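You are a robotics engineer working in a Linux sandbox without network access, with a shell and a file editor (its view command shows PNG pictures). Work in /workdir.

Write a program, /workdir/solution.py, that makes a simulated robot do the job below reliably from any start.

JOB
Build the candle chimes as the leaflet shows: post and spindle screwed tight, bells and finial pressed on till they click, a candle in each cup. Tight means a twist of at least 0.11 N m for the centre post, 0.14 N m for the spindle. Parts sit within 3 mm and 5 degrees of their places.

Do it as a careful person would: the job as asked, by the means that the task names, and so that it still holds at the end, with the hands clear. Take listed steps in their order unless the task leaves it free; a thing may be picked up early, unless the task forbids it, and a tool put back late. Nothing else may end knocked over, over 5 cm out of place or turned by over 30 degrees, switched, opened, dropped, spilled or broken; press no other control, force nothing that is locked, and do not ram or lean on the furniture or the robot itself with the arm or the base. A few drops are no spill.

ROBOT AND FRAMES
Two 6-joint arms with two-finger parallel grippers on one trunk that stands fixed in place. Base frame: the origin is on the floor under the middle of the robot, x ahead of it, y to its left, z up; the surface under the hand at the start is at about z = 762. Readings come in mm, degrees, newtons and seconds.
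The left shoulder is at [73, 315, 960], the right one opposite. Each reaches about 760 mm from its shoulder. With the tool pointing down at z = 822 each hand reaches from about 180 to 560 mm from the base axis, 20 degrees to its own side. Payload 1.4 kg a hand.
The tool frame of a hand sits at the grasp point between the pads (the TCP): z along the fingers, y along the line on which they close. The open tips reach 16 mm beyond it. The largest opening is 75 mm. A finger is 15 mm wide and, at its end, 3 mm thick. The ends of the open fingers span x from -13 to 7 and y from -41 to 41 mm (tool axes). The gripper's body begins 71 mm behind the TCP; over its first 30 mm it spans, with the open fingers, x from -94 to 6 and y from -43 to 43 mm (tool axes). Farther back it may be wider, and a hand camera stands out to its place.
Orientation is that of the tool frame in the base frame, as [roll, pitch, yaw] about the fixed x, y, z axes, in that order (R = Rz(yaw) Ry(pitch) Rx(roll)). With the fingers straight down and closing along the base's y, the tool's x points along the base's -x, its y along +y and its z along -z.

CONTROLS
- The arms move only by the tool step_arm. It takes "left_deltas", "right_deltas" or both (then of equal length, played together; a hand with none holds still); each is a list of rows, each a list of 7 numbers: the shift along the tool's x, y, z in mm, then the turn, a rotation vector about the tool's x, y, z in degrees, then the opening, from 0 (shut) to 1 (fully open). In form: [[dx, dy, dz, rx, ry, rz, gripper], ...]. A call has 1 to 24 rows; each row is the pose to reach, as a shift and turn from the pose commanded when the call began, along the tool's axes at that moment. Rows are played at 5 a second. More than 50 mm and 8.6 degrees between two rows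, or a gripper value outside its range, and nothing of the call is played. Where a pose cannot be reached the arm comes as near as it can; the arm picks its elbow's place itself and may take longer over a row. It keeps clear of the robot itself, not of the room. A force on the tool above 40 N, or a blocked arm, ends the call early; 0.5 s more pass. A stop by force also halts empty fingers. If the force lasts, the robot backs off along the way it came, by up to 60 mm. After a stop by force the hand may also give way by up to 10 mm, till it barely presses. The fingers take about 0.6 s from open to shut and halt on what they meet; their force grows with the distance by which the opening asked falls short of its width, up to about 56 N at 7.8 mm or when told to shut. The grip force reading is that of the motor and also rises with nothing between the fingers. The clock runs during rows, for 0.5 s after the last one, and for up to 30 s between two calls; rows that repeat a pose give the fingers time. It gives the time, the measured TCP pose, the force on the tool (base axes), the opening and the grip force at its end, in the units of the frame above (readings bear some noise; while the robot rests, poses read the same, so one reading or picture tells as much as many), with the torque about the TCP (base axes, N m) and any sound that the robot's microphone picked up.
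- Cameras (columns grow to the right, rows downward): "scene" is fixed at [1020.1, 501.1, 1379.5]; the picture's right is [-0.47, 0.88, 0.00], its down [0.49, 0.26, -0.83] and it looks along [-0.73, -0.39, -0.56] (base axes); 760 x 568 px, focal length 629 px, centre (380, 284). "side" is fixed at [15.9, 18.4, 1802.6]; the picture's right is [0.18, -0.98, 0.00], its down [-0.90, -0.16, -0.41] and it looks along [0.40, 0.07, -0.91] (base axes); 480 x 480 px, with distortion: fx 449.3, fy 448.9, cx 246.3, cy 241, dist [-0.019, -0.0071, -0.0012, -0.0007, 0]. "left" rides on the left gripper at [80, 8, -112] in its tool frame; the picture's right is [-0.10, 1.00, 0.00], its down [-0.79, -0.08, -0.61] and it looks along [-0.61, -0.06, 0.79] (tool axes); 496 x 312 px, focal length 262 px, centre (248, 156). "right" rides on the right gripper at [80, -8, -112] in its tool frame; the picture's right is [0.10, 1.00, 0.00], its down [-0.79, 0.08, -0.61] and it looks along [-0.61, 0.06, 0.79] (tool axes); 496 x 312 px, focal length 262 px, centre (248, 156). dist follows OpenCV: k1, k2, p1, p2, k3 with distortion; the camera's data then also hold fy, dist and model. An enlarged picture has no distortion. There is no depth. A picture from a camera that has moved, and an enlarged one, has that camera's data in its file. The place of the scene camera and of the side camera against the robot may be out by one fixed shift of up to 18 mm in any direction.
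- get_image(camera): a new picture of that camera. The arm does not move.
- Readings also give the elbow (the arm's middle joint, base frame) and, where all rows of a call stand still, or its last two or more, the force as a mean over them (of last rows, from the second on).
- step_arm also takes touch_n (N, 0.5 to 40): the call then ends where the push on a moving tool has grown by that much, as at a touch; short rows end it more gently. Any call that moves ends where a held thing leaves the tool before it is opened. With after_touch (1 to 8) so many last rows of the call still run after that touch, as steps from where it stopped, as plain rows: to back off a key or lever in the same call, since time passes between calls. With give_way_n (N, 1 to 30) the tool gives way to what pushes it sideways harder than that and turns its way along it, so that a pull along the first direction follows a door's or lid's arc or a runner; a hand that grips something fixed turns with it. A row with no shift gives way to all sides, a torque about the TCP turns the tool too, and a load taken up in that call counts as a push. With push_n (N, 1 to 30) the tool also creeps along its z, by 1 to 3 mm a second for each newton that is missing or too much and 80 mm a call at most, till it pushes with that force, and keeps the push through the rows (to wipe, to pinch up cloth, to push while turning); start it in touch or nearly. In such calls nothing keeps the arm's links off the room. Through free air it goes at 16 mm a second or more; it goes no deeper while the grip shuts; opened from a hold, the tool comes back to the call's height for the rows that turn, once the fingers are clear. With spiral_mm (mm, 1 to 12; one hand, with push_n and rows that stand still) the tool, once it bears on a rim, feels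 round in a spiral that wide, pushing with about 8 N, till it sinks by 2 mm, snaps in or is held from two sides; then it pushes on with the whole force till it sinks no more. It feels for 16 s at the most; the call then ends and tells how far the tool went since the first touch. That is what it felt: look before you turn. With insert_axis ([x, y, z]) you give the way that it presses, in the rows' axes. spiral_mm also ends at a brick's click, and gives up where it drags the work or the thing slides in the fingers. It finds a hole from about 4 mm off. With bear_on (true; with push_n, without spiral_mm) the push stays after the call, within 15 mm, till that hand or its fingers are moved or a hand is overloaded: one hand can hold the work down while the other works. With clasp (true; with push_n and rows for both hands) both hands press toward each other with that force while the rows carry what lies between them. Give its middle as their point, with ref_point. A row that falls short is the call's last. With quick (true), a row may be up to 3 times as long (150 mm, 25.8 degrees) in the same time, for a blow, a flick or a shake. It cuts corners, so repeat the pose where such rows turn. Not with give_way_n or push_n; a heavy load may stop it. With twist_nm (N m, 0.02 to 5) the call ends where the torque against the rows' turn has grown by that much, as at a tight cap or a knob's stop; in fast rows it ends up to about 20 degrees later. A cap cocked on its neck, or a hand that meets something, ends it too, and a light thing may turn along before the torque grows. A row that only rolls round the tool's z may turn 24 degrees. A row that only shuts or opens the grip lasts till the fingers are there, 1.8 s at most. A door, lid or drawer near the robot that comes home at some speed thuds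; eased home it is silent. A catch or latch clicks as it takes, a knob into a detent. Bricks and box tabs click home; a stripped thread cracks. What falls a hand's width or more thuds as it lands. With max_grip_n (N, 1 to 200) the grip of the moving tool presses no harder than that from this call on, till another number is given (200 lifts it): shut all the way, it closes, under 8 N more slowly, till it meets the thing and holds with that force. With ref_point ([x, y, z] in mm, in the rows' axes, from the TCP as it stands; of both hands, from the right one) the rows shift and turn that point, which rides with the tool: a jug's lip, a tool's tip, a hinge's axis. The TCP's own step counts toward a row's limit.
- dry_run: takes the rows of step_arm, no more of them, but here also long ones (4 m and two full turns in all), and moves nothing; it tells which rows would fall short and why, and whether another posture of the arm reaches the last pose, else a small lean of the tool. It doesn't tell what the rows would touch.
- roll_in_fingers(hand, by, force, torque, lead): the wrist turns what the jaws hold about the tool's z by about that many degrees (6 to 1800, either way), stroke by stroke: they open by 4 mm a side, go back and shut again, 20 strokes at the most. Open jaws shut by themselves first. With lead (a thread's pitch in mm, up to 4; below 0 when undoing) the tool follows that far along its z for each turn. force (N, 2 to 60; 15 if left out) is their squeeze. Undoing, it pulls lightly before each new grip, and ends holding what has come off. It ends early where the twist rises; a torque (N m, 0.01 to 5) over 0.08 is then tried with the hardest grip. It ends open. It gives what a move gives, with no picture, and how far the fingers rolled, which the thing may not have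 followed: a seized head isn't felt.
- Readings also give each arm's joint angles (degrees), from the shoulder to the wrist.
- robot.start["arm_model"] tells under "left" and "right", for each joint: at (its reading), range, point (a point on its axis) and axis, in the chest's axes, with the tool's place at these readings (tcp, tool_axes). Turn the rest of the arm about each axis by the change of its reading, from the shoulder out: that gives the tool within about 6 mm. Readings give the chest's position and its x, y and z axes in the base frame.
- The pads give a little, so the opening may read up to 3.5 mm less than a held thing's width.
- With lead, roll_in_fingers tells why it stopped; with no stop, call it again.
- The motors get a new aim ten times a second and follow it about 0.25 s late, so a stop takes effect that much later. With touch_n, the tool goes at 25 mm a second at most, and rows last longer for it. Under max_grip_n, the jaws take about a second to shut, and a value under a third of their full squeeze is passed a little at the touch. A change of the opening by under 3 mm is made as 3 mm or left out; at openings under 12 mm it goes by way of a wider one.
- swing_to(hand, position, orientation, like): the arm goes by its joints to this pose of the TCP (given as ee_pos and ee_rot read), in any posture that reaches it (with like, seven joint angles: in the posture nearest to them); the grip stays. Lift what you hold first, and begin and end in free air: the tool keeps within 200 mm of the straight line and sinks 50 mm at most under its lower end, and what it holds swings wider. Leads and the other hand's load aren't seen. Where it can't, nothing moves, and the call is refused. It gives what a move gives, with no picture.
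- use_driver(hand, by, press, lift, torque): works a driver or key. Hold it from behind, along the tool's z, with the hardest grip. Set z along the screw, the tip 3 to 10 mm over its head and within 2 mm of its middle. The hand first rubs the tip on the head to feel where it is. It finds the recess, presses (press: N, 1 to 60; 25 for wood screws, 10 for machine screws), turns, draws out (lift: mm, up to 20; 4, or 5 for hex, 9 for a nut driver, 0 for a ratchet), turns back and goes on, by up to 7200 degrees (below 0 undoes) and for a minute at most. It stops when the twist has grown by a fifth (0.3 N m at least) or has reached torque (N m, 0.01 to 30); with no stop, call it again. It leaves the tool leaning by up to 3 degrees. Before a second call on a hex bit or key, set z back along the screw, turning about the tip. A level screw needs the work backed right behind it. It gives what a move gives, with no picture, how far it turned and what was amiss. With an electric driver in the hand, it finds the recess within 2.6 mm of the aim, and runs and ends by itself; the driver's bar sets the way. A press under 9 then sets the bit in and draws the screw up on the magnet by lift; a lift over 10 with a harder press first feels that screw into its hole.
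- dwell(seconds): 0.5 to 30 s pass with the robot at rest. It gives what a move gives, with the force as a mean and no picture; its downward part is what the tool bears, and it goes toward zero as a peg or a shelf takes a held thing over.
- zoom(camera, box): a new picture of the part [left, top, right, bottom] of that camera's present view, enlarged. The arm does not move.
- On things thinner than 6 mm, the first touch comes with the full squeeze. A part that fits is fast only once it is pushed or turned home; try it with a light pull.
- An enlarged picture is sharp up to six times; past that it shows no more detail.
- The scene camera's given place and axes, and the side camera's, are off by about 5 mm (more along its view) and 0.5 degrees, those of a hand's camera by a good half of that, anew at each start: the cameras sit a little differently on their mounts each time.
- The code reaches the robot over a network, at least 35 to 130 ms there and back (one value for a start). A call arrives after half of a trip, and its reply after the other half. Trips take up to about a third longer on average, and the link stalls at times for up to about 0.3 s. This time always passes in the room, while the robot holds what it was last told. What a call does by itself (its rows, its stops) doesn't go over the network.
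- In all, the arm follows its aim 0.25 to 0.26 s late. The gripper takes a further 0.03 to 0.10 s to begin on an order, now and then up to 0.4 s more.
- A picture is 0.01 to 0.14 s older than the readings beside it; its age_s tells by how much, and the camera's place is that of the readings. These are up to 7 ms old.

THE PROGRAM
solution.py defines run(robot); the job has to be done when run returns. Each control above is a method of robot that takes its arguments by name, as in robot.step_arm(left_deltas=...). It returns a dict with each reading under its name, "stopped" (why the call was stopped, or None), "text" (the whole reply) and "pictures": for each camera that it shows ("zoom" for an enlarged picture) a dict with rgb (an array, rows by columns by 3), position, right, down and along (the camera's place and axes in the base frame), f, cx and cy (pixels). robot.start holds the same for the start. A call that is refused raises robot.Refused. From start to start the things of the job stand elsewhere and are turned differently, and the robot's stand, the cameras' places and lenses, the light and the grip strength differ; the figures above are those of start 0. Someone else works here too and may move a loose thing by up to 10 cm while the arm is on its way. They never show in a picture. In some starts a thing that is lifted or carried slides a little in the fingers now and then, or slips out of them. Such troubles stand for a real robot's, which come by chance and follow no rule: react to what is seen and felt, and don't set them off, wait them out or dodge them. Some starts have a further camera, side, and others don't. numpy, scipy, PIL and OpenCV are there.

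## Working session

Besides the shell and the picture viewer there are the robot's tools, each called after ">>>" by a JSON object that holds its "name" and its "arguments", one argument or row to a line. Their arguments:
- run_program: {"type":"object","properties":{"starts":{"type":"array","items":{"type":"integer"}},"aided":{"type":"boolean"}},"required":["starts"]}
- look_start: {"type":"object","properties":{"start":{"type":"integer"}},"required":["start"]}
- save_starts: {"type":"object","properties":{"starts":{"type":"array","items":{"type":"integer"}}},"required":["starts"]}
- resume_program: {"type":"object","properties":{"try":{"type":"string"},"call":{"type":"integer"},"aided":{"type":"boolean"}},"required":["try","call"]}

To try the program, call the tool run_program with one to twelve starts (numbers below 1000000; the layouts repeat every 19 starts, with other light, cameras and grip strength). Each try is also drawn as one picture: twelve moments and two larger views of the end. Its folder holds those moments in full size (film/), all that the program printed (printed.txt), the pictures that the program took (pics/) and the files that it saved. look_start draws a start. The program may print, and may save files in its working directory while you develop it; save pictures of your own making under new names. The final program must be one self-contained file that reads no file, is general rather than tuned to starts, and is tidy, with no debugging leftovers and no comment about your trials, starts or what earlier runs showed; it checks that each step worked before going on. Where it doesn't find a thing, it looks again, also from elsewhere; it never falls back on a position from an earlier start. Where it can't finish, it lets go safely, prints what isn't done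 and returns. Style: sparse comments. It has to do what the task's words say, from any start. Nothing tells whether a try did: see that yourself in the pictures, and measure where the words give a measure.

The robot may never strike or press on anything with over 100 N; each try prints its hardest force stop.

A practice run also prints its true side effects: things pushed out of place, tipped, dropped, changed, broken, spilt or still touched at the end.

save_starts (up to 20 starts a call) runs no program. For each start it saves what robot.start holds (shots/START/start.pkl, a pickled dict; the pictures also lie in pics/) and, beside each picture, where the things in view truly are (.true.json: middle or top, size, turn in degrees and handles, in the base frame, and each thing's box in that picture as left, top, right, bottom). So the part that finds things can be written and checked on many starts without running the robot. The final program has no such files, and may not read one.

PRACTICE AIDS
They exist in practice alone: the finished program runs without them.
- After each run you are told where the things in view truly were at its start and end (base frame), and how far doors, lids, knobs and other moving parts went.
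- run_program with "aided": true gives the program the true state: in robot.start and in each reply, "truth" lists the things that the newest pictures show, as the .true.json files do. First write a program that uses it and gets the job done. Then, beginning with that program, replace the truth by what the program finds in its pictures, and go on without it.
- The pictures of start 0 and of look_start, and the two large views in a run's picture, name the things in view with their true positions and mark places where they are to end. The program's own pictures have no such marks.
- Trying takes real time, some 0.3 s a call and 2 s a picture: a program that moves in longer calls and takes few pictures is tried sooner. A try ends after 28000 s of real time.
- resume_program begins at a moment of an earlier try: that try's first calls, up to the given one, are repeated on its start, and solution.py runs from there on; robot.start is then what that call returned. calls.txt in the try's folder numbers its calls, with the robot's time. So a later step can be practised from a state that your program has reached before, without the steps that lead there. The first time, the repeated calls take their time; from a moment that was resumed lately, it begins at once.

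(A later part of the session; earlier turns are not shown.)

```bash
cd /workdir && cat src/handle.py
```

```text
FINGER_EDGE = np.array([[5.9, 0, 16], [-6.7, 0, 16], [7, 0, -13.4]])

Grip = collections.namedtuple("Grip", "width lowest force leans yaws", defaults=[range(0, 360, 20)])
FLATS = range(0, 360, 45)
HUB_FLATS = [corner + turn for corner in FLATS for turn in (15, 22.5, 30)]
GRIPS = dict(post=Grip(20.5, 69.0, 25, (0, 15, 30, 45), FLATS), candle=Grip(12.4, 58.0, 12, (0, 15, 30, 45, 60)),
             arm=Grip(18.0, 5.5, 25, (0, -12, 15, 30, 42), HUB_FLATS), bell=Grip(14.0, 16.8, 50, (10, 0, 20, 28, 45)),
             wheel=Grip(16.0, 61.0, 25, (0, 15, 30, 45, 55)), spindle=Grip(21.0, 1.0, 30, (0, -12, 30, 45, 60), FLATS),
             finial=Grip(18.0, 1.5, 50, (12, 20, 25, 30, 36, 45)), peg=Grip(8.6, 5.5, 30, ()))
Option = collections.namedtuple("Option", "score arm grip stops")
LYING_LEANS = (55, 68, 78, 90, 105, -35, -45)
TWISTS = dict(arm=(0, 11, -11, 22, -22))
SLANTS = (0, 18, -18, 36, -36, 54, -54, 70, -70, 86, -86)


class Lost(Trouble):
    def __init__(self, part):
        super().__init__(f"the {part.name} isn't where it was")
        self.part = part


def lying(part):
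    return tilt(part.world()) > 70


def handles(part):
    """The kind of grip for the part, and the frames about whose z it is gripped; a fallen arm is taken by a peg."""
    if part.name == "arm" and lying(part):
        return "peg", [pose([side * PEG_RADIUS, 0, 0]) for side in (1, -1)]
    return part.name, [np.eye(4)]


def grip_of(part):
    return GRIPS[handles(part)[0]]


def grip_on(name, yaw, pitch, beyond=np.inf):
    """The tool's pose in the frame of a part; its fingers reach no farther than beyond past the part's axis."""
    R = tool_rot(yaw, pitch)
    edge = (FINGER_EDGE - PAD) @ R.T
    back = max(0.0, edge[:, 0].max() - beyond)
    return pose(UP * (GRIPS[name].lowest - edge[:, 2].min()) - R @ PAD - [back, 0, 0], R)


def bed_height(part, point):
    """The height of what a lying part rests on, under this point of its axis."""
    underside = point[2] - grip_of(part).width / 2
    return underside if underside > TABLE + 4 else TABLE


def grips_for(part):
    """Grips in the part's frame, each with how awkward it is."""
    (kind, frames), grip, T = handles(part), grip_of(part), part.world()
    if not lying(part):
        return [(grip_on(kind, yaw, pitch), abs(pitch - grip.leans[0])) for pitch in grip.leans for yaw in grip.yaws]
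    down, grips = pose(R=yaw_rot(heading(-T[2, :3]))), []
    for F, pitch in itertools.product(frames, LYING_LEANS):
        middle = apply(T @ F, UP * (grip.lowest + 7))
        beyond = middle[2] - bed_height(part, middle) - 2
        grips.append((F @ down @ grip_on(kind, 0 if pitch > 0 else 180, pitch, beyond), abs(abs(pitch) - 80)))
    return grips


def rough_grips(part):
    """Grips that are only good for moving a part; one that lies may be taken at a slant, the finger passing beside its axis."""
    if not lying(part):
        return grips_for(part)
    grip, T, grips = grip_of(part), part.world(), []
    middles = [apply(T @ F, UP * (grip.lowest + 7)) for F in handles(part)[1]]
    tips = np.vstack([FINGER_EDGE + [0, side * (grip.width / 2 + 14), 0] for side in (1, -1)])
    for middle, end, slant, pitch, roll in itertools.product(middles, (0, 180), SLANTS, (-30, -15, 0, 15, 30, 42), (-10, 0, 10)):
        yaw = heading(T[:3, 2]) + end + slant
        R = yaw_rot(yaw) @ rot([np.radians(roll), 0, 0]) @ tool_rot(0, pitch)
        aside = level(yaw) * (1 if end else -1) * max(0.0, 10 - 12 * np.tan(np.radians(90 - abs(slant))))
        tool = pose(middle + aside - R @ PAD, R)
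        tool = shifted(tool, UP * max(0.0, bed_height(part, middle) + 2 - apply(tool, tips)[:, 2].min()))
        grips.append((inv(T) @ tool, abs(pitch) + 2.5 * abs(slant) + 5 * abs(roll)))
    return grips


def headroom(part, G):
    """How far a grip must be raised for the fingertips to be well over the part."""
    top = apply(part.world(), part.shape.cloud)[:, 2].max()
    return max(45.0, top + 15 - apply(part.world() @ G, FINGER_EDGE)[:, 2].min())


def offset(part, holder, local):
    return inv(holder.world() @ local) @ part.world()


def slant_of(arm, part):
    """By how much a lying part must turn on the table to be square to the fingers."""
    return wrap(heading(arm.tool()[:3, 1]) + 90 - heading(part.world()[:3, 2]), 180) if lying(part) else 0.0


def width_in_fingers(part, T):
    """How wide the part is between the pads, at this pose in the hand."""
    points = apply(T, part.shape.cloud)
    between = points[np.all(np.abs(points - [PAD[0], 0, 0]) < [9, 25, 13.5], axis=1)]
    return np.ptp(between[:, 1]) if len(between) else 0.0


def best_first(rows):
    return sorted((row for row in rows if row[0] is not None), key=lambda row: -row[0])


class Handler(Finder):
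    """Takes parts up and sets them down."""

    def __init__(self, robot):
        super().__init__(robot)
        self.rest, self.haunts, self.doubted = None, collections.defaultdict(list), set()

    def rate(self, arm, T, rise, opening, cloud):
        """How good a pose of the tool is, with the way up from it; None if it is not possible."""
        q, above = arm.solve(T, 5), arm.solve(shifted(T, UP * rise), 4)
        if q is None or above is None or any(max(np.divide(gap(T, bad), (20, 10))) < 1 for bad in arm.refused):
            return None
        room = min(arm.clearance(p, opening, cloud, floor=-6) for p in (q, above))
        slack = min(map(arm.linkage.slack, (q, above)))
        if room < 0.5:
            return None
        twist = 0.03 * abs(np.degrees(q[5])) + 0.1 * abs(np.degrees(q[4]) - 90)
        return 12 * np.log(min(room, 15)) + 6 * np.log(min(slack, 25)) - twist

    def picks(self, arm, part, grips):
        """Scores and grips by which this hand can take the part, best first; of an upright round one, one for each lean."""
        cloud, best = self.cloud(arm, alone=True), {}
        for k, (G, awkward) in enumerate(grips):
            score = self.rate(arm, part.world() @ G, headroom(part, G), grip_of(part).width + 22, cloud)
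            key = k if part.name == "arm" or lying(part) else round(tilt(G))
            if score is not None and score - 0.15 * awkward > best.get(key, [-np.inf])[0]:
                best[key] = (score - 0.15 * awkward, G)
        return best_first(best.values())

    def best_seat(self, arm, part, G, seats, rise):
        """The score and the seat that suit this grip best, or None."""
        cloud = self.cloud(arm, [part], alone=True)
        rated = best_first((self.rate(arm, seat @ G, rise, grip_of(part).width + 10, cloud), seat) for seat in seats)
        return rated[0] if rated else None

    def takes(self, arm, T, rise):
        """Whether the robot would take this pose and the one above it; a refusal is kept in mind."""
        self.park(self.other(arm))
        if all(self.allowed(arm, arm.solve(shifted(T, UP * height))) for height in (0, rise)):
            return True
        arm.refused.append(T)
        return False

    def choose(self, options, *arguments):
        """The best of the options that the robot would take."""
        for arm in self.arms:
            arm.refused.clear()
        for _ in range(6):
            rows = best_first(options(*arguments))[:5]
            best = next((row for row in rows if all(self.takes(row.arm, *stop) for stop in row.stops)), None)
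            if best or not rows:
                return best
        return None

    def grip_options(self, part, seats, rise):
        options = []
        for arm in self.arms:
            for here, G in self.picks(arm, part, grips_for(part))[:16]:
                there = self.best_seat(arm, part, G, seats, rise)
                if there:
                    options.append(Option(here + there[0], arm, G, [(part.world() @ G, headroom(part, G)), (there[1] @ G, rise)]))
        return options

    def onward(self, part, seats, rise):
        """The scores, hands and grips by which the part is best brought to a seat, wherever it may lie."""
        ways = []
        for arm, (G, awkward) in itertools.product(self.arms, grips_for(part)[::1 if lying(part) else 3]):
            there = self.best_seat(arm, part, G, seats, rise)
            if there:
                ways.append((there[0] - 0.15 * awkward, arm, G))
        return [way for arm in self.arms for way in best_first(way for way in ways if way[1] is arm)[:2]]

    def places(self, part, rest, onward):
        """Scores and poses, rest shifted and turned, in which the part has free table around it and can be taken onward."""
        others = cKDTree(np.vstack([apply(thing.world(), thing.shape.cloud)[:, :2] for thing in self.things if thing is not part]))
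        clouds = {arm: self.cloud(arm, [part], alone=True) for arm in self.arms}
        middle = apply(rest, (part.shape.corners.min(0) + part.shape.corners.max(0)) / 2)
        free, places = [], []
        for (x, y), yaw in itertools.product(self.area, range(0, 360, 30)):
            shift = [x, y, middle[2]] - middle
            place = shifted(turned_about(rest, middle, UP * np.radians(yaw)), shift)
            room = others.query(apply(place, part.shape.cloud[::3])[:, :2], distance_upper_bound=50)[0].min()
            free.append((0.2 * min(room - 50, 0) - 0.02 * np.linalg.norm(shift) if room > 19 else None, place))
        free = best_first(free)
        for ease, place in free[:48] + [free[48 + k] for k in self.random.permutation(len(free[48:]))[:140]]:
            again = [(self.rate(arm, place @ G, 45, grip_of(part).width + 22, clouds[arm]), there) for there, arm, G in onward]
            places.append((max((ease + here + there for here, there in again if here is not None), default=None if onward else ease), place))
        return best_first(places)

    def best_place(self, arm, part, G, places):
        """The first of the places at which this hand can well let go of the part, with its score; or None."""
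        cloud, best = self.cloud(arm, [part], alone=True), None
        for score, place in places:
            if best and best[0] > score:
                break
            down = self.rate(arm, place @ G, 45, grip_of(part).width + 18, cloud)
            if down is not None and (best is None or score + min(0.0, down - 36) > best[0]):
                best = (score + min(0.0, down - 36), place)
        return best

    def moving_options(self, part, places):
        options = []
        for arm in self.arms:
            for here, G in self.picks(arm, part, rough_grips(part))[:5]:
                there = self.best_place(arm, part, G, places)
                if there:
                    options.append(Option(there[0] + 0.7 * (here - 44), arm, G, [(part.world() @ G, headroom(part, G)), (there[1] @ G, 45)]))
        return options

    def check(self, arm, part):
        """Make sure that the part is where it is thought to be, from just over it."""
        support = self.watch(arm, [part], self.things)[0]
        if support is None:
            return self.review(part)
        if part.parent is None and (support < 0.6 or lying(part)):
            before = self.belief.save()
            self.forget(part)
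            if self.detect(self.chart(arm.name), part, max(0.58, support + 0.08), True):
                raise Trouble(f"the {part.name} lies otherwise")
            self.belief.restore(before)
            self.things += self.family(part)
        if support < 0.5:
            raise Lost(part)
        return self.review(part)

    def review(self, but=None):
        """See that nothing else that stands loose has been moved."""
        view = self.shoot(self.fixed[0])
        for thing in self.things:
            loose = thing.parent is None or (thing.name == "candle" and thing.parent is self.base)
            if not loose or thing in (self.leaflet, but, *self.doubted) or self.seen_share(self.fixed[0], thing) < 0.8:
                continue
            if not self.match(view, thing, 0.4) and not any(self.look(camera, [thing])[0] for camera in self.fixed):
                self.doubted.add(thing)
                raise Lost(thing)

    def approach(self, arm, part, G):
        """Bring the open hand down around the part, looking on the way."""
        self.park(self.other(arm))
        self.jaws(arm, grip_of(part).width + 24)
        self.travel(arm, self.over(arm, part.world() @ G, headroom(part, G)))
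        self.check(arm, part)
        for height in (16, 2):
            if self.line(arm, shifted(part.world() @ G, UP * height), step=8, touch_n=18):
                raise Trouble(f"the hand met something over the {part.name}")
            if self.look(arm.name, [part], self.things if height > 2 else ())[0] == 0 and not self.second_look([part])[0]:
                raise Lost(part)
        self.settle(arm, part.world() @ G, 1.0, 3)

    def firm(self, arm, part):
        """Whether the fingers hold the part squarely and where they should."""
        return -4.5 < arm.opening - grip_of(part).width < 3 and abs(slant_of(arm, part)) < 12

    def close(self, arm, part, force):
        self.jaws(arm, 0, rest=3, max_grip_n=force)
        if arm.opening < 2.5:
            self.haunts[part] = []
            raise Lost(part)
        if not -4.5 < arm.opening - grip_of(part).width < 3 + 0.3 * abs(slant_of(arm, part)):
            raise Trouble(f"the fingers missed the {part.name}")

    def grasp(self, arm, part, G):
        self.approach(arm, part, G)
        self.close(arm, part, grip_of(part).force)
        self.rest = part.world()
        self.haunts[part] = [(part.parent, part.T)] if part.parent else []
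        self.belief.hand_over(part, arm.hand)
        arm.held, arm.held_at = part, arm.opening
        pad, slant = arm.tool() @ pose(PAD), slant_of(arm, part)
        if abs(slant) > (45 if arm.opening < grip_of(part).width + 1.5 else 8):
            return self.belief.loosen(part, doubt([2, 3, 1], [3, 3, 10]), pad)
        part.T = inv(arm.tool()) @ turned_about(part.world(), pad[:3, 3], UP * np.radians(slant))
        self.belief.loosen(part, doubt([0.8, 3, 0.8], [3, 1.5, 5]), pad)
        handle = min((part.T @ F for F in handles(part)[1]), key=lambda T: abs(T[1, 3]))
        for z in (0, 20):
            point = apply(handle, apply(inv(handle), PAD) * UP + UP * z)
            M = (at_frame(arm.tool() @ pose(point)) @ self.belief.relative(part, arm.hand))[1:2]
            self.belief.measure(M, -point[1:2], [0.3])

    def lift(self, arm, part, G):
        self.grasp(arm, part, G)
        self.rise(arm, 44)
        if not self.look(arm.name, [part])[0]:
            self.refit(arm)

    def refit(self, arm):
        """Find the held part anew, as it may have slid, swung or turned in the fingers. Tells whether it was found."""
        part, chart, before = arm.held, self.chart(arm.name), self.belief.save()
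        pad, hand, guesses = arm.tool() @ pose(PAD), inv(arm.tool()), []
        for start, swing in itertools.product(spun(part.world(), TWISTS.get(part.name, [0])), range(-80, 81, 8)):
            T = turned_about(start, pad[:3, 3], pad[:3, 1] * np.radians(swing))
            part.T = hand @ T
            shifts = np.array([T[:3, 2] * along + np.cross(T[:3, 2], pad[:3, 1]) * across
                               for along in range(-50, 15, 2) for across in (-6, -3, 0, 3, 6)])
            scores = chart.score(*outline([part], chart.view.eye()), shifts, 1.5)
            ranked = ((scores[k], hand @ shifted(T, shifts[k])) for k in np.argsort(-scores))
            guesses += itertools.islice((guess for guess in ranked if abs(width_in_fingers(part, guess[1]) - arm.opening - 1) < 3), 1)
        best = (0.55, before)
        for _, T in best_first(guesses)[:4]:
            self.belief.restore(before)
            self.belief.put(part, T, doubt([2.5, 1, 2.5], [1.5, 4, 4 if part.name in TWISTS else 1.5]), arm.hand)
            support = self.match(chart.live, part) or 0.0
            if support > best[0] and abs(width_in_fingers(part, part.T) - arm.opening) < 6:
                best = (support, self.belief.save())
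        self.belief.restore(best[1])
        return best[1] is not before

    def take(self, part, seats, rise):
        """Get the part into a hand that can bring it to one of the seats, laying it anew first if need be."""
        for arm in self.arms:
            if arm.held is part:
                if self.firm(arm, part) and self.best_seat(arm, part, inv(part.T), seats, rise - 10):
                    return arm
                self.put_aside(arm)
        direct = self.choose(self.grip_options, part, seats, rise)
        if (direct is None or direct.score < 68) and part.parent is None:
            if self.move(part, self.onward(part, seats, rise), direct.score + 8 if direct else -np.inf):
                direct = self.choose(self.grip_options, part, seats, rise)
        if direct is None:
            raise Trouble(f"no way to take the {part.name}")
        self.lift(direct.arm, part, direct.grip)
        return direct.arm

    def move(self, part, onward, least=-np.inf):
        """Lay the part where it can be taken in one of the onward ways, if that scores at least so much."""
        places = self.places(part, part.world(), onward)
        best = self.choose(self.moving_options, part, places)
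        if best is None or best.score < least:
            return False
        self.lift(best.arm, part, best.grip)
        self.put_aside(best.arm, places)
        return True

    def put_aside(self, arm, places=None):
        """Set the held part down on the table as it lay before."""
        part = arm.held
        rest = shifted(self.rest, UP * (TABLE - apply(self.rest, part.shape.corners)[:, 2].min()))
        best = self.best_place(arm, part, inv(part.T), places or self.places(part, rest, []))
        if best is None:
            raise Trouble(f"no place to set the {part.name} down")
        place = best[1]
        self.travel(arm, shifted(place @ inv(part.T), UP * 45))
        self.look(arm.name, [part])
        self.line(arm, shifted(self.aim(arm, place), UP * 8), step=8, touch_n=18)
        self.sink(arm, Node(np.eye(4)), place)
        self.release(arm, None, doubt([3, 3, 3], [4, 4, 6]))
        if not lying(part):
            self.belief.tie(part, None, place, [np.inf, np.inf, 0.3, 0.3, 0.3, np.inf])
        self.check(arm, part)

    def aim(self, arm, seat):
        """The tool's pose that puts the held part on the seat; one that is round keeps its heading."""
        T = arm.held.world()
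        R = seat[:3, :3] if arm.held.name == "arm" else rot(np.cross(T[:3, 2], seat[:3, 2])) @ T[:3, :3]
        return pose(seat[:3, 3], R) @ inv(arm.held.T)

    def sink(self, arm, holder, local):
        """Go down in short steps till the part is seated or something holds it up."""
        def height():
            return arm.held.world()[2, 3] - (holder.world() @ local)[2, 3]

        goal = height()
        while goal > -3.5 and height() - goal < 5.5:
            goal = max(goal - 3.0, -3.5)
            self.line(arm, shifted(self.aim(arm, holder.world() @ local), UP * goal), step=1.6, rest=0)

    def release(self, arm, holder, cov):
        part, G = arm.held, inv(arm.held.T)
        self.belief.hand_over(part, holder)
        arm.held = None
        self.command(arm, [arm.q + arm.lead / 2])
        self.jaws(arm, grip_of(part).width + 16, rest=3)
        self.belief.loosen(part, cov, pose(part.middle()))
        if self.rise(arm, headroom(part, G)):
            self.back_off(arm)
```

```bash
cd /workdir && cat src/cell.py src/parts.py
```

```text
class Trouble(Exception):
    pass


class Slipped(Trouble):
    pass


class Cell:
    """The robot, what is believed about the table, and moving and looking among it."""

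    def __init__(self, robot):
        self.robot, self.belief, self.shapes = robot, Belief(), make_shapes()
        self.random = np.random.default_rng(0)
        self.arms = [Arm(side, robot.start, self.belief) for side in ("left", "right")]
        self.cameras = {arm.name: arm.camera for arm in self.arms}
        self.frames = {}
        for name, picture in robot.start["pictures"].items():
            if name not in self.cameras:
                self.cameras[name] = self.belief.add(Node(picture_pose(picture), name=name), doubt(10, 0.6))
            self.frames[name] = View(picture, self.cameras[name])
        self.fixed = [name for name in self.cameras if name not in ("left", "right")]
        self.stand = Node(np.eye(4), None, Shape(20).box(*STAND, DARK, False)
                          .box((-40, -40, 858), (40, 40, 1500), DARK, False), "stand")
        self.things, self.sounds, self.floor = [], [], 0.0

    def other(self, arm):
        return self.arms[1 - self.arms.index(arm)]

    def bodies(self):
        return self.things + [self.stand] + [body for arm in self.arms for body in arm.bodies()]

    def cloud(self, arm, without=(), alone=False):
        bodies = self.things + [self.stand] + ([] if alone else self.other(arm).bodies())
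        return np.vstack([apply(b.world(), b.shape.cloud) for b in bodies if b is not arm.held and b not in without])

    def call(self, name, **arguments):
        try:
            reply = getattr(self.robot, name)(**{k: v for k, v in arguments.items() if v is not None})
        except self.robot.Refused as refusal:
            raise Trouble(f"{name} was refused: {refusal}")
        if "heard" in reply:
            self.sounds.append(str(reply["heard"]))
        if "left_ee_pos" in reply:
            for arm in self.arms:
                arm.read(reply)
        return reply

    def rows(self, arm, aims):
        here = inv(arm.linkage.forward(arm.aimed))
        steps = [here @ arm.linkage.forward(q) for q in aims]
        return [[*map(float, T[:3, 3]), *map(float, np.degrees(rotvec(T[:3, :3]))), arm.grip] for T in steps]

    def command(self, arm, aims, **options):
        """Aim the motors at these joint angles, a row each. Gives why the arm stopped short, or None."""
        path = [arm.aimed]
        for q in aims:
            count = int(max(np.divide(gap(arm.linkage.forward(path[-1]), arm.linkage.forward(q)), (46, 8.2))) * 1.01) + 1
            path += list(np.linspace(path[-1], q, count + 1)[1:])
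        path = path[1:]
        while path:
            rows = list(itertools.takewhile(lambda row: np.linalg.norm(row[3:6]) < 170, self.rows(arm, path[:24])))
            reply = self.call("step_arm", **{arm.name + "_deltas": rows}, **options)
            arm.aimed, path = path[len(rows) - 1], path[len(rows):]
            stop = reply["stopped"] or ("out of reach" if "out of reach" in reply["text"] else None)
            if stop:
                if "now the measured one" not in stop:
                    self.anchor(arm, reply)
                arm.aimed, arm.lead = arm.q, np.zeros(6)
            if arm.held and (abs(arm.opening - arm.held_at) > 2.5 or "left the tool" in (stop or "")):
                raise Slipped(f"the {arm.held.name} has slipped")
            if stop:
                return stop
        return None

    def anchor(self, arm, reply):
        """Make the commanded pose the measured one."""
        position, orientation, like = ([float(v) for v in reply[arm.name + key]] for key in ("_ee_pos", "_ee_rot", "_joint angles"))
        with contextlib.suppress(Trouble):
            self.call("swing_to", hand=arm.name, position=position, orientation=orientation, like=like)

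    def allowed(self, arm, q):
        """Whether the robot would take this posture, which it doesn't too near its own body."""
        rows = self.rows(arm, np.linspace(arm.aimed, q, 7)[1:])
        short = re.search(r"fall short: ([^(]*)\(([^;]*)", self.call("dry_run", **{arm.name + "_deltas": rows})["text"])
        return not short or str(len(rows)) not in short.group(1) or "at its end" in short.group(2)

    def play(self, arm, path, rest=1, push=None, **options):
        """Go through these joint readings, aiming past them by what friction holds back and by a push (newtons, point)."""
        far = np.clip(np.abs(np.degrees(path[-1] - arm.q)) / 3, 0, 1)
        lead = (1 - far) * arm.lead + far * arm.FRICTION * np.sign(path[-1] - ([arm.q] + path)[-min(len(path), 5) - 1])
        old = arm.aimed - arm.q
        leads = [lead + (push[0] * arm.bend(q, push[1]) if push else 0) for q in path]
        aims = [q + old + (leads[k] - old) * min(1, (k + 1) / min(len(path), 3)) for k, q in enumerate(path)]
        stop = self.command(arm, aims + aims[-1:] * rest, **options)
        if not stop and not push:
            arm.lead = np.clip((lead + arm.aimed - arm.q) / 2, -0.016, 0.016)
        return stop

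    def straight(self, arm, A, B, step=30.0, turn=7.0, slack=0.0):
        """Joint readings along a straight line of the tool, or None if it leaves the arm's reach."""
        distance, angle = gap(A, B)
        count = int(max(distance / step, angle / turn)) + 1
        path = [arm.solve(blend(A, B, (k + 1) / count), slack) for k in range(count)]
        return None if any(q is None for q in path) else path

    def line(self, arm, T, step=30.0, turn=7.0, **options):
        path = self.straight(arm, arm.tool(), T, step, turn, slack=-4.0)
        if path is None:
            raise Trouble("out of reach")
        return self.play(arm, path, **options)

    def settle(self, arm, T, within=0.8, tries=4):
        for _ in range(tries):
            distance, angle = gap(arm.tool(), T)
            if distance < within and angle < 0.7 * within:
                break
            if self.line(arm, T, step=8, touch_n=18 if distance > 6 else None):
                break

    def jaws(self, arm, width, rest=1, **options):
        arm.grip = float(np.clip(width / Arm.STROKE, 0, 1))
        self.command(arm, [arm.aimed] * rest, **options)

    def load(self, arm):
        if arm.held is None:
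            return None
        low, high = arm.held.shape.corners.min(0), arm.held.shape.corners.max(0)
        return Shape(99).box(low, high, DARK, False), arm.held.T

    def between(self, arm, a, b, step):
        """Readings from a to b, so close that no part of the hand goes much farther than step between them."""
        distance = np.abs(b - a) @ [420, 420, 380, 240, 170, 110]
        count = int(0.75 * distance / step) + 1
        return [a + (b - a) * (k + 1) / count for k in range(count)]

    def route(self, arm, goal, margin):
        """Corners of a way in joint space that keeps the margin, or what its ends allow of it."""
        cloud, load, start = self.cloud(arm), self.load(arm), arm.q
        ends = [(arm.tool(q), arm.clearance(q, arm.opening, cloud, load, self.floor)) for q in (start, goal)]

        def free(q):
            T = arm.tool(q)
            need = min(margin, *(room - 1.5 + 0.12 * max(0.0, sum(gap(T, end)) - 15) for end, room in ends))
            return arm.clearance(q, arm.opening, cloud, load, self.floor) >= need

        def clear(a, b):
            path = self.between(arm, a, b, 14)
            return all(free(path[k]) for k in self.random.permutation(len(path)))

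        if clear(start, goal):
            return [start, goal]
        trees = [[(start, None)], [(goal, None)]]
        spread = np.radians([18, 18, 22, 30, 12, 25])
        for attempt in range(700):
            grown, far = trees[attempt % 2], trees[1 - attempt % 2]
            seed = grown[self.random.integers(len(grown))][0]
            if attempt < 12 or self.random.random() < 0.3:
                q = arm.solve(shifted(arm.tool(seed), self.random.normal([-10, 0, 55], [25, 25, 30])), 4)
            else:
                q = seed + (far[0][0] - seed) * self.random.random() * 0.6 + self.random.normal(0, spread) * self.random.random()
            if q is None or arm.linkage.slack(q) < 4 or not free(q):
                continue
            near = min(grown, key=lambda n: np.abs(n[0] - q).sum())
            if not clear(near[0], q):
                continue
            grown.append((q, near))
            for link in sorted(far, key=lambda n: np.abs(n[0] - q).sum())[:2]:
                if clear(q, link[0]):
                    corners = (ancestors(grown[-1])[::-1] + ancestors(link))[::1 if grown is trees[0] else -1]
                    k = 0
                    while k < len(corners) - 2:
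                        if clear(corners[k], corners[k + 2]):
                            del corners[k + 1]
                        else:
                            k += 1
                    return corners
        return None

    def travel(self, arm, T, margin=24.0):
        goal = arm.solve(T, -4)
        if goal is None:
            raise Trouble("out of reach")
        corners = self.route(arm, goal, margin) or self.route(arm, goal, margin / 2)
        if corners is None:
            raise Trouble("no free way")
        path = []
        for a, b in zip(corners[:-1], corners[1:]):
            fine = self.between(arm, a, b, 3)
            poses, last = [arm.linkage.forward(q) for q in fine], arm.linkage.forward(a)
            for k, q in enumerate(fine):
                ease = min(1.0, 0.45 + min(k, len(fine) - k) / 35)
                if k == len(fine) - 1 or max(np.divide(gap(last, poses[k + 1]), (42, 7.8))) > ease:
                    path.append(q)
                    last = poses[k]
        if self.play(arm, path):
            raise Trouble("the arm was stopped on its way")

    def rise(self, arm, height):
        """Go straight up by this much, or as far of it as the arm reaches."""
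        for part in (1, 0.75, 0.5, 0.25):
            path = self.straight(arm, arm.tool(), shifted(arm.tool(), UP * height * part), 10, slack=-4.0)
            if path:
                return self.play(arm, path)
        return "out of reach"

    def over(self, arm, T, height):
        """The pose raised by this height, and leaning away from the shoulder if the arm needs that to reach it."""
        above = shifted(T, UP * height)
        axis = unit(np.cross(T[:3, 3] - arm.mount[:3, 3], UP))
        leaning = [turned_about(above, above[:3, 3], axis * np.radians(lean)) for lean in range(0, 30, 4)]
        return next((P for P in leaning if arm.solve(P, 3) is not None), above)

    def back_off(self, arm):
        """Go up till the hand is clear of everything."""
        for _ in range(4):
            if arm.clearance(arm.q, arm.opening, self.cloud(arm), self.load(arm)) > 28:
                break
            self.line(arm, self.over(arm, arm.tool(), 28), step=10)

    def park(self, arm):
        T = pose([250, 470 * arm.sign, 985], tool_rot(40 * arm.sign, 10))
        if gap(arm.tool(), T)[0] > 60:
            self.travel(arm, T)

    def shoot(self, camera, bodies=None, margin=8.0):
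        """A picture, enlarged to these bodies with a margin in mm; None if they are out of view."""
        frame = self.frames[camera]
        if bodies is None:
            return View(self.call("get_image", camera=camera)["pictures"][camera], frame.camera)
        uv, depth = frame.pixels(np.vstack([apply(b.world(), b.shape.corners) for b in bodies]))
        if depth.min() < 20 or frame.inside(uv).mean() < 0.2:
            return None
        M = pixel_rates(self.belief, frame, bodies[0], bodies[0].shape.corners.mean(0))
        pad = margin * frame.f / depth.mean() + 2.5 * np.sqrt(np.diag(M @ self.belief.P @ M.T))
        low, high = np.maximum(uv.min(0) - pad, 0), np.minimum(uv.max(0) + pad, frame.size)
        half = frame.size * np.clip(((high - low) / frame.size).max(), 1 / 6, 1) / 2
        middle = np.clip((low + high) / 2, half, frame.size - half)
        box = [*map(float, middle - half), *map(float, middle + half)]
        return View(self.call("zoom", camera=camera, box=box)["pictures"]["zoom"], frame.camera)

    def seen_share(self, camera, body):
        """The share of the body's surface that nothing else hides from the camera."""
        frame = self.frames[camera]
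        points = apply(body.world(), body.shape.cloud[::len(body.shape.cloud) // 60 + 1])
        uv, depth = frame.pixels(points)
        back = (frame.eye() - points) / np.linalg.norm(frame.eye() - points, axis=1)[:, None]
        hidden = blocked([b for b in self.bodies() if b is not body], points + back, frame.eye() - back * 24)
        return float(np.mean(frame.inside(uv, 4) & (depth > 30) & (hidden == 0)))

    def match(self, view, body, least=0.45):
        """Fit a body to a picture, and keep the result only if the picture bears it out. Gives its support."""
        saved = self.belief.save()
        trace = register(self.belief, view, body, self.bodies())
        if trace is None or trace.support() < least or trace.surprise > 6.5:
            self.belief.restore(saved)
            return None if trace is None else 0.0
        return trace.support()

    def follow(self, view, body):
        """Match a body, allowing that it may have slid in the fingers or on the table."""
        before, hand = self.belief.save(), next((arm for arm in self.arms if arm.held is body), None)
        firm = self.match(view, body, 0.33 if hand else 0.45)
        if firm is None or firm > 0.72:
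            return firm
        after = self.belief.save()
        self.belief.restore(before)
        if hand:
            self.belief.loosen(body, doubt([4, 0.2, 4], [1, 8, 2]), hand.tool() @ pose(PAD))
        else:
            root = body.chain()[-1]
            centred = np.hypot(*(body.middle() - root.middle())[:2]) < 10
            self.belief.loosen(root, doubt([7, 7, 0], 0))
            self.belief.loosen(body if centred else root, doubt(0, [0, 0, 6]), pose(root.middle()))
        slid = self.match(view, body, max(0.5, firm + 0.1))
        if not slid:
            self.belief.restore(after)
        return slid or firm

    def look(self, camera, bodies, also=()):
        """Measure the bodies, and others that happen to be in the picture. Gives the support of each."""
        view = self.shoot(camera, bodies)
        if view is None:
            return [None] * len(bodies)
        for arm in self.arms:
            if arm.name == camera:
                for finger in arm.fingers:
                    self.match(view, finger, 0.6)
        others = [body for body in also if body not in bodies and body.name not in ("leaflet", "rack")]
        asked, others = (sorted(group, key=lambda body: -len(body.shape.cloud)) for group in (bodies, others))
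        before, fits = self.belief.save(), []
        # What is fitted first may settle on a wrong edge and so spoil the rest.
        for order in (asked + others, others + asked):
            self.belief.restore(before)
            support = {body: self.follow(view, body) if body in asked else self.match(view, body, 0.55) for body in order}
            fits.append((sum(filter(None, support.values())), support, self.belief.save()))
            if not others or 0.0 not in support.values():
                break
        _, support, state = max(fits, key=lambda fit: fit[0])
        self.belief.restore(state)
        return [support[body] for body in bodies]

    def second_look(self, bodies):
        """Measure the bodies with the fixed camera that sees them best."""
        shares = {camera: min(self.seen_share(camera, body) for body in bodies) for camera in self.fixed}
        camera = max(shares, key=shares.get)
        return self.look(camera, bodies) if shares[camera] > 0.2 else [None] * len(bodies)

    def watch(self, arm, bodies, also=()):
        """The better support of each body from two cameras; None for one that neither has in view."""
        pairs = zip(self.look(arm.name, bodies, also), self.second_look(bodies))
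        return [max((s for s in pair if s is not None), default=None) for pair in pairs]


def ancestors(node):
    return [node[0]] + (ancestors(node[1]) if node[1] else [])
CUP_RADIUS, PEG_RADIUS, STRIKER_RADIUS = 55.4, 58.2, 35.0
PAD = np.array([-1.5, 0.0, 7.5])
STAND = np.array([[-80.0, -435.0, 798.0], [163.0, 435.0, 858.0]])


def octagon(corner, z):
    return [level(22.5 + 45 * k) * corner + UP * z for k in range(8)]


def make_shapes():
    """Each part stands on z = 0 with its axis along z."""
    base = Shape(7).turned([(0, 1.5), (78, 1.5), (78, 7.3), (74, 9.3), (18, 9.3), (12, 21.6), (2.9, 21.6), (2.9, 32.2),
                            (2, 33.2), (0, 33.2)], BRASS).turned([(66, 0), (66, 1.5)], DARK, drawn=False)
    for k in range(4):
        base.turned([(12, 9.3), (10.4, 9.3), (10.4, 27.5), (8.6, 27.5), (6.8, 25.3), (6.8, 9.3)], BRASS,
                    level(45 + 90 * k)[:2] * CUP_RADIUS)
    post = Shape().turned([(0, 0), (12, 0), (12, 3), (8, 14), (5.8, 14), (5.8, 68.4)], BRASS)
    post.convex(octagon(6.2, 67.4) + octagon(10.6, 71.4) + octagon(10.6, 95) + octagon(6.4, 101.2), BRASS)
    post.turned([(6, 101.2), (8, 115.2), (2.9, 115.2), (2.9, 136), (2, 137), (0, 137)], BRASS)
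    arm = Shape(4).turned([(0, 0), (9, 0), (9, 11.8), (3.4, 11.8), (3.4, 0)], BRASS)
    for s in (1, -1):
        arm.box((s * 8.4, -6.6, 0), (s * 66, 6.6, 3.7), BRASS)
        arm.turned([(6, 3.7), (4.3, 3.7), (4.3, 16), (2.3, 16), (2.3, 24.4), (1.3, 26.4), (0, 26.4)], BRASS,
                   (s * PEG_RADIUS, 0))
    wheel = Shape().turned([(0, 50), (8, 50), (8, 78.2), (2.5, 78.2), (2.5, 87), (1.3, 89), (0, 89)], BRASS)
    vane = np.array([(x, s * y, z) for x, y in ((7, 1.5), (54.5, 16.2), (62.2, 15.2), (64.2, 11.2))
                     for s in (1, -1) for z in (-0.5, 0.5)]) @ rot([np.radians(25), 0, 0]).T
    for k in range(9):
        wheel.convex(vane @ yaw_rot(40 * k).T + UP * 52, BRASS)
    for k in range(3):
        wheel.turned([(0, 0), (2, 0), (3.6, 3), (3.6, 5.5), (1, 9), (1, 51)], BRASS, level(120 * k)[:2] * STRIKER_RADIUS)
    spindle = Shape(4).convex(octagon(11.3, 0) + octagon(11.3, 16), BRASS).turned([(9.9, 16), (2.5, 21)], BRASS)
    spindle.turned([(2, 21), (2, 75.8), (0.3, 80)], STEEL)
    finial = Shape(4).turned([(0, 0), (8, 0), (8, 12.2), (9.5, 18.2), (8.6, 24), (6.3, 30), (3.5, 36), (0.3, 41.8)], BRASS)
    bell = Shape().turned([(0, 0), (17, 0), (16.2, 4), (13.6, 9), (11.2, 13), (7, 15.8), (7, 27), (4, 30), (0, 30)], STEEL)
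    candle = Shape().turned([(0, 0), (5.6, 0), (6.1, 20), (6.1, 89.5), (4.5, 96.5), (1.5, 100), (0, 100)], WAX)
    candle.scatter([UP * 107])
    rack = Shape(9).box((-95, -23.5, 0), (95, 23.5, 26), WOOD)
    leaflet = Shape(20).convex([(x, y, z) for x in (-210, 210) for y, z in ((-96, 0), (-93, 0), (54, 265), (57, 264))], PAPER)
    leaflet.convex([(x, y, z) for x in (-200, 200) for y, z in ((-90, 0), (96, 0), (10, 175))], PAPER, drawn=False)
    return dict(base=base, post=post, arm=arm, wheel=wheel, spindle=spindle, finial=finial, bell=bell, candle=candle,
                rack=rack, leaflet=leaflet)


def make_finger(side):
    """Sections along z: front x, back x, inner y, outer y at the front and at the back."""
    sections = [[(front, side * inner, z), (front, side * t1, z), (back, side * inner, z), (back, side * t2, z)]
                for z, front, back, inner, t1, t2 in ((14.3, 5.9, -6.7, 0, 2.5, 2.6), (-13.4, 6.9, -29.4, 0, 6.6, 9),
                                                      (-37, 7, -57, 0, 16.5, 17), (-47, 7, -101, 0, 20.7, 21),
                                                      (-64, 7, -101, 0, 26, 22))]
    finger = Shape(9)
    for k in range(4):
        finger.convex(sections[k] + sections[k + 1], DARK, drawn=k < 2)
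    finger.lines = finger.lines[~np.isclose(finger.lines[:, 2], finger.lines[:, 5]) | (finger.lines[:, 2] > 0)]
    finger.lines[:, 12] = 0
    return finger


def make_palm(camera_y):
    palm = Shape(16).box((-94, -52, -90), (7, 52, -65), DARK, False).box((-78, -34, -200), (-12, 34, -90), DARK, False)
    return palm.box((-12, -8, -134), (80, 8, -116), DARK, False).box(
        (72, camera_y - 16, -142), (104, camera_y + 16, -104), DARK, False)


def make_link(a, b, across, width):
    along = unit(b - a)
    ends = (a - along * width, b + along * width)
    return Shape(22).convex([p + (across * s + np.cross(along, across) * t) * width
                             for p in ends for s in (1, -1) for t in (1, -1)], DARK, False)
```

```bash
cd /workdir && cat src/geom.py src/belief.py src/sight.py
```

```text
import collections
import contextlib
import copy
import itertools
import re

import numpy as np
import cv2
from scipy.ndimage import maximum_filter1d
from scipy.spatial import ConvexHull, cKDTree
from scipy.spatial.transform import Rotation

TABLE = 762.0
UP = np.array([0.0, 0.0, 1.0])


def unit(v):
    v = np.asarray(v, float)
    return v / max(np.linalg.norm(v), 1e-12)


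def rot(vector):
    return cv2.Rodrigues(np.asarray(vector, float).reshape(3))[0]


def rotvec(R):
    return Rotation.from_matrix(R).as_rotvec()


def yaw_rot(degrees):
    return rot(UP * np.radians(degrees))


def skew(v):
    return np.array([[0, -v[2], v[1]], [v[2], 0, -v[0]], [-v[1], v[0], 0]])


def angle_about(axis, a, b):
    return np.arctan2(np.cross(a, b) @ axis, a @ b - (a @ axis) * (b @ axis))


def pose(p=(0, 0, 0), R=None):
    T = np.eye(4)
    T[:3, 3] = p
    if R is not None:
        T[:3, :3] = R
    return T


def inv(T):
    return pose(-T[:3, :3].T @ T[:3, 3], T[:3, :3].T)


def apply(T, points):
    return np.asarray(points, float) @ T[:3, :3].T + T[:3, 3]


def shifted(T, v):
    return pose(T[:3, 3] + v, T[:3, :3])


def wrap(a, period=360.0):
    return (a + period / 2) % period - period / 2


def heading(v):
    return float(np.degrees(np.arctan2(v[1], v[0])))


def level(degrees):
    return np.array([np.cos(np.radians(degrees)), np.sin(np.radians(degrees)), 0.0])


def tool_rot(yaw, pitch=0.0):
    """Fingers down with the camera behind them, leaned by pitch toward the heading yaw."""
    return yaw_rot(yaw) @ rot([0, -np.radians(pitch), 0]) @ np.diag([-1.0, 1.0, -1.0])


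def gap(A, B):
    """The distance (mm) and the angle (degrees) between two poses."""
    return np.linalg.norm(A[:3, 3] - B[:3, 3]), np.degrees(np.linalg.norm(rotvec(A[:3, :3].T @ B[:3, :3])))


def blend(A, B, t):
    return pose(A[:3, 3] + t * (B[:3, 3] - A[:3, 3]), rot(t * rotvec(B[:3, :3] @ A[:3, :3].T)) @ A[:3, :3])


def turned_about(T, point, vector):
    R = rot(vector)
    return pose(point - R @ point, R) @ T


def tilt(T):
    return float(np.degrees(np.arccos(np.clip(T[2, 2], -1, 1))))


def spun(T, yaws):
    return [T @ pose(R=yaw_rot(yaw)) for yaw in yaws]
class Node:
    """A pose relative to its parent. Its six errors are a shift (mm) and a turn (rad) in the parent's axes."""

    def __init__(self, T, parent=None, shape=None, name=""):
        self.T, self.parent, self.shape, self.name, self.slot = T.copy(), parent, shape, name, None

    def world(self):
        return self.T if self.parent is None else self.parent.world() @ self.T

    def chain(self):
        return [self] + ([] if self.parent is None else self.parent.chain())

    def middle(self):
        return apply(self.world(), (self.shape.corners.min(0) + self.shape.corners.max(0)) / 2)

    def nudge(self, x):
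        self.T = pose(self.T[:3, 3] + x[:3], rot(x[3:]) @ self.T[:3, :3])

    def twists(self):
        """How each error moves the node: velocity at the origin and turn, in base axes."""
        R = np.eye(3) if self.parent is None else self.parent.world()[:3, :3]
        return np.block([[R, skew(self.world()[:3, 3]) @ R], [0 * R, R]])


def doubt(shift, turn):
    return np.diag(np.r_[np.ones(3) * shift, np.radians(np.ones(3) * turn)] ** 2)


def at_frame(T):
    """Turns a twist in base axes into the shift and turn of the frame T, in its own axes."""
    R = T[:3, :3].T
    return np.block([[R, -R @ skew(T[:3, 3])], [0 * R, R]])


class Belief:
    """One Gaussian over the poses of the cameras, the arms and the parts."""

    def __init__(self):
        self.nodes, self.P = [], np.zeros((0, 0))

    def add(self, node, cov):
        node.slot = slice(len(self.P), len(self.P) + 6)
        self.nodes.append(node)
        self.P = np.pad(self.P, (0, 6))
        self.P[node.slot, node.slot] = cov
        return node

    def save(self):
        return self.P.copy(), [dict(vars(n)) for n in self.nodes]

    def restore(self, saved):
        self.P = saved[0].copy()
        for node, state in zip(self.nodes, saved[1]):
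            vars(node).update(state)

    def relative(self, a, b=None):
        """How all errors move a against b."""
        M = np.zeros((6, len(self.P)))
        for end, sign in ((a, 1), (b, -1)):
            for node in end.chain() if end else []:
                if node.slot is not None:
                    M[:, node.slot] += sign * node.twists()
        return M

    def spread(self, a, b, T):
        M = at_frame(T) @ self.relative(a, b)
        return M @ self.P @ M.T

    def shift(self, x):
        for node in self.nodes:
            if x[node.slot].any():
                node.nudge(x[node.slot])

    def measure(self, M, error, sigma):
        K = self.P @ M.T @ np.linalg.inv(M @ self.P @ M.T + np.diag(np.square(sigma)))
        self.shift(K @ error)
        self.P = self.P - K @ M @ self.P
        self.P = (self.P + self.P.T) / 2

    def loosen(self, node, cov, T=None):
        """Add doubt, given at the frame T (the node's own if left out)."""
        A = np.linalg.inv(at_frame(node.world() if T is None else T) @ node.twists())
        self.P[node.slot, node.slot] += A @ cov @ A.T

    def fade(self, node, keep, cov):
        self.P[node.slot] *= keep
        self.P[:, node.slot] *= keep
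        self.P[node.slot, node.slot] += (1 - keep ** 2) * cov

    def put(self, node, T, cov, parent=None):
        node.T, node.parent = T.copy(), parent
        self.fade(node, 0.0, cov)

    def hand_over(self, node, parent):
        M, T = self.relative(node, parent), node.world()
        node.T, node.parent = T if parent is None else inv(parent.world()) @ T, parent
        F = np.eye(len(self.P))
        F[node.slot] = np.linalg.solve(node.twists(), M)
        self.P = F @ self.P @ F.T

    def tie(self, node, other, T, sigma):
        """Take it as measured that the node is at T in the other's frame, in those of T's axes that have a sigma."""
        sigma = np.array(sigma, float) * np.r_[1, 1, 1, np.radians([1, 1, 1])]
        aim = T if other is None else other.world() @ T
        off = inv(aim) @ node.world()
        rows = np.isfinite(sigma)
        error = -np.r_[off[:3, 3], rotvec(off[:3, :3])]
        frame = pose(node.world()[:3, 3], aim[:3, :3])
        self.measure((at_frame(frame) @ self.relative(node, other))[rows], error[rows], sigma[rows])
def tints(rgb):
    """How much each pixel looks like brass, like wax, and dark."""
    r, g, b = np.moveaxis(rgb.astype(np.float32), -1, 0)
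    top = np.maximum(np.maximum(r, g), b)
    return np.stack([(np.minimum(r, g) - b) / (top + 25), (r - 1.25 * g + 0.25 * b) / (top + 25) * 0.6,
                     -np.log(top + 20) * 0.35], -1)


class View:
    """A picture, tied to the node of its camera (axes: right, down, along)."""

    def __init__(self, picture, camera):
        self.camera, self.rgb = camera, np.asarray(picture["rgb"])
        self.f, self.centre = float(picture["f"]), np.array([picture["cx"], picture["cy"]]) - 0.5
        self.size = np.array(self.rgb.shape[1::-1])
        soft = cv2.GaussianBlur(self.rgb.astype(np.float32), (0, 0), 0.7)
        self.colour = np.sqrt(soft + 8) * 8
        self.tint = tints(soft)

    def pixels(self, points):
        p = apply(inv(self.camera.world()), points)
        return p[..., :2] / np.maximum(p[..., 2:], 1.0) * self.f + self.centre, p[..., 2]

    def ray(self, uv):
        d = (np.asarray(uv, float) - self.centre) / self.f
        return np.concatenate([d, np.ones_like(d[..., :1])], -1) @ self.camera.world()[:3, :3].T

    def eye(self):
        return self.camera.world()[:3, 3]

    def at_height(self, uv, z):
        d = self.ray(uv)
        return self.eye() + d * (z - self.eye()[2]) / np.minimum(d[..., 2:], -1e-6)

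    def inside(self, uv, margin=0):
        return np.all((uv >= margin) & (uv <= self.size - 1 - margin), axis=-1)


def blocked(bodies, a, b, shrink=0.15):
    bits = np.zeros(len(a), int)
    for body in bodies:
        T = inv(body.world())
        bits |= body.shape.hits(apply(T, a), apply(T, b), shrink)
    return bits


class Trace:
    """The visible edge points of one body in one view, and the picture's edges across them."""

    def __init__(self, view, body, bodies, spacing=5.0, most=420):
        self.view, self.body = view, body
        T, eye = body.world(), view.eye()
        self.scale = view.f / max(np.linalg.norm(apply(T, body.shape.corners.mean(0)) - eye), 40.0)
        rows = body.shape.edges(apply(inv(T), eye), max(spacing / self.scale, 0.8))
        uv, depth = view.pixels(apply(T, rows[:, :3]))
        rows = rows[view.inside(uv, 3) & (depth > 30)]
        rows = rows[np.linspace(0, len(rows) - 1, min(len(rows), 3 * most)).astype(int)]
        p = apply(T, rows[:, :3])
        back = (eye - p) / np.linalg.norm(eye - p, axis=1)[:, None]
        across = np.cross(back, rows[:, 3:6] @ T[:3, :3].T)
        steep = np.linalg.norm(across, axis=1)
        across /= np.maximum(steep, 1e-9)[:, None]
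        outward = ((rows[:, 6:9] @ T[:3, :3].T) * across).sum(1)
        across *= np.where(outward < 0, -1, 1)[:, None]
        keep = steep > 0.15 * np.linalg.norm(rows[:, 3:6], axis=1)
        keep &= blocked(bodies, p + back * (0.8 + rows[:, 9:10]), eye - back * 24) == 0
        keep = np.flatnonzero(keep)
        keep = keep[np.linspace(0, len(keep) - 1, min(len(keep), most)).astype(int)]
        rows, p, back, across = rows[keep], p[keep], back[keep], across[keep]
        self.local, self.stuff = rows[:, :3], rows[:, 10].astype(int)
        beside = p + across * max(0.7, 3.0 / self.scale)
        behind = blocked(bodies, beside - back * 400, beside + back * 25)
        self.outer = np.any(rows[:, 6:9] != 0, axis=1) & ((behind >> self.stuff) & 1 == 0)
        self.uv = view.pixels(p)[0]
        along = view.pixels(p + np.cross(across, back) * 0.2)[0] - self.uv
        normal = along[:, ::-1] * [1, -1] / np.maximum(np.linalg.norm(along, axis=1), 1e-9)[:, None]
        flip = (normal * (view.pixels(p + across * 0.2)[0] - self.uv)).sum(1) < 0
        self.normal = np.where(flip[:, None], -normal, normal)

    def scan(self, reach):
        """The strength of an edge of the expected kind at each offset along each normal."""
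        steps = np.arange(-reach - 5, reach + 6, dtype=np.float32)
        side = self.normal[:, ::-1] * [1, -1]
        colour = tint = 0
        for s in (-1.3, 0.0, 1.3):
            at = ((self.uv + s * side)[:, None] + steps[None, :, None] * self.normal[:, None]).astype(np.float32)
            colour = colour + cv2.remap(self.view.colour, at, None, cv2.INTER_LINEAR, None, cv2.BORDER_REPLICATE) / 3
            tint = tint + cv2.remap(self.view.tint, at, None, cv2.INTER_LINEAR, None, cv2.BORDER_REPLICATE) / 3
        jump = np.linalg.norm(colour[:, 6:-4] - colour[:, 4:-6], axis=2)
        channel = np.select([self.stuff == WAX, self.stuff == DARK], [1, 2], 0)
        tint = np.take_along_axis(tint, channel[:, None, None], 2)[..., 0]
        drop = (tint[:, 1:-9] + tint[:, 3:-7] - tint[:, 7:-3] - tint[:, 9:-1]) / 2
        tinted = self.outer & (self.stuff != STEEL) & (self.stuff != PAPER)
        kind = np.where(tinted[:, None], 0.15 + 0.85 * np.clip(drop / 0.13, -0.15, 1), 0.6)
        return jump, kind * jump / (jump + 7.0)

    def match(self, reach, count=4):
        jump, strength = self.scan(reach)
        left, mid, right = jump[:, :-2], jump[:, 1:-1], jump[:, 2:]
        peak = np.where((mid >= left) & (mid > right) & (mid > 2.2), strength[:, 1:-1], 0)
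        steps = np.arange(1 - reach, reach)
        order = np.argsort(-peak * (1 - 0.5 * np.abs(steps) / reach), axis=1)[:, :count]
        fine = 0.5 * (left - right) / np.minimum(left - 2 * mid + right, -1e-6)
        self.found = steps[order] + np.take_along_axis(fine, order, 1).clip(-0.5, 0.5)
        self.strength = np.take_along_axis(peak, order, 1)

    def offsets(self):
        uv = self.view.pixels(apply(self.body.world(), self.local))[0]
        return self.found - ((uv - self.uv) * self.normal).sum(1)[:, None]

    def pull(self, sigma):
        gap = self.offsets()
        w = self.strength * np.exp(-0.5 * (gap / sigma) ** 2)
        sharp = w * self.strength
        return (sharp * gap).sum(1) / (sharp.sum(1) + 1e-9), w.sum(1) / (w.sum(1) + 0.12) * self.strength.max(1)

    def rates(self):
        """How the offsets change with a twist of the body."""
        p = apply(self.body.world(), self.local)
        C = self.view.camera.world()
        c = apply(inv(C), p)
        g = np.c_[self.normal, -(self.normal * c[:, :2]).sum(1) / c[:, 2]] * (self.view.f / c[:, 2:])
        rate = g @ C[:3, :3].T
        return np.c_[rate, np.cross(p, rate)]

    def agreement(self):
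        """For each point, how well the picture bears it out (0 to 1)."""
        tolerance = max(1.1, 0.35 * self.scale)
        best = np.where(self.outer & (self.stuff != STEEL) & (self.stuff != PAPER), 0.55, 0.25)
        return (np.exp(-0.5 * (self.offsets() / tolerance) ** 2) * np.minimum(self.strength / best[:, None], 1)).max(1)

    def support(self):
        w = np.where(self.outer, 1.0, 0.35)
        return float(self.agreement() @ w / w.sum())

    def evidence(self, sigma_mm):
        """Normal equations for the body's twist, allowing for blurred edges and a model that is slightly off."""
        sigma = max(1.0, sigma_mm * self.scale)
        offset, w = self.pull(sigma)
        w = w * min(1.0, 60 / len(w)) / (0.5 * sigma + 0.4) ** 2
        J = np.c_[self.rates(), self.outer]
        H, g = J.T @ (J * w[:, None]), J.T @ (w * offset)
        size = np.ptp(self.local, axis=0).max() + 5
        A = np.linalg.inv(at_frame(pose(apply(self.body.world(), self.local.mean(0)))))
        slack = np.zeros((7, 7))
        slack[:6, :6], slack[6, 6] = A @ doubt(0.15, 18 / size) @ A.T, 0.3 + (0.15 * self.scale) ** 2
        K = np.linalg.inv(np.eye(7) + H @ slack)
        return (K @ H)[:6, :6], (K @ g)[:6]


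def slide(belief, trace, cov):
    """Search for the shift in the picture that lays the edges best, and take it as a rough measurement."""
    view, body = trace.view, trace.body
    reach = int(np.clip(3.2 * np.sqrt(np.linalg.eigvalsh(cov)[1]), 6, 150))
    stride = max(1, reach // 24)
    grid = np.arange(-(reach // stride), reach // stride + 1) * stride
    shifts = np.stack(np.meshgrid(grid, grid), -1).reshape(-1, 2)
    span = int(reach * 1.42) + 1
    strength = maximum_filter1d(trace.scan(span)[1], 2 * max(stride, int(0.5 * trace.scale)) + 1, axis=1)
    w = np.where(trace.outer, 1.0, 0.35)
    score = strength[np.arange(len(w))[None], np.round(shifts @ trace.normal.T).astype(int) + span] @ w / w.sum()
    score -= 0.008 * ((shifts @ np.linalg.inv(cov + np.eye(2) * 4)) * shifts).sum(1)
    belief.measure(pixel_rates(belief, view, body, trace.local.mean(0)), shifts[score.argmax()],
                   np.full(2, stride + 0.8 * trace.scale))


def pixel_rates(belief, view, body, local):
    p, C = apply(body.world(), local), view.camera.world()
    x, y, z = apply(inv(C), p)
    rate = np.array([[1, 0, -x / z], [0, 1, -y / z]]) * view.f / z @ C[:3, :3].T
    return np.c_[rate, np.cross(p, rate)] @ belief.relative(body, view.camera)


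def register(belief, view, body, bodies):
    """Fit a body to a picture and update the belief. Gives the last trace, or None if too little is in view."""
    trace = Trace(view, body, bodies, most=220)
    if len(trace.uv) < 14:
        return None
    M = pixel_rates(belief, view, body, trace.local.mean(0))
    cov = M @ belief.P @ M.T
    if np.trace(cov) > (1.2 * trace.scale) ** 2:
        slide(belief, trace, cov)
    J = trace.rates() @ belief.relative(body, view.camera)
    reach = np.sqrt(np.percentile(((J @ belief.P) * J).sum(1), 90)) / trace.scale
    x = np.zeros(len(belief.P))
    for sigma in [s for s in (6.0, 3.5, 2.0, 1.2) if s < 1.5 * reach] + [0.7, 0.4, 0.25]:
        trace = Trace(view, body, bodies)
        if len(trace.uv) < 10:
            return None
        trace.match(int(np.clip(2.8 * sigma * trace.scale, 5, 70)))
        M = belief.relative(body, view.camera)
        PM = belief.P @ M.T
        for _ in range(3):
            H, g = trace.evidence(sigma)
            gain = PM @ np.linalg.inv(np.eye(6) + H @ M @ PM)
            step = gain @ (g + H @ M @ x) - x
            belief.shift(step)
            x += step
    belief.P = belief.P - gain @ H @ PM.T
    belief.P = (belief.P + belief.P.T) / 2
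    trace.surprise = float(np.sqrt(max(0.0, M @ x @ np.linalg.solve(M @ PM + np.eye(6) * 1e-12, M @ x))))
    return trace
```

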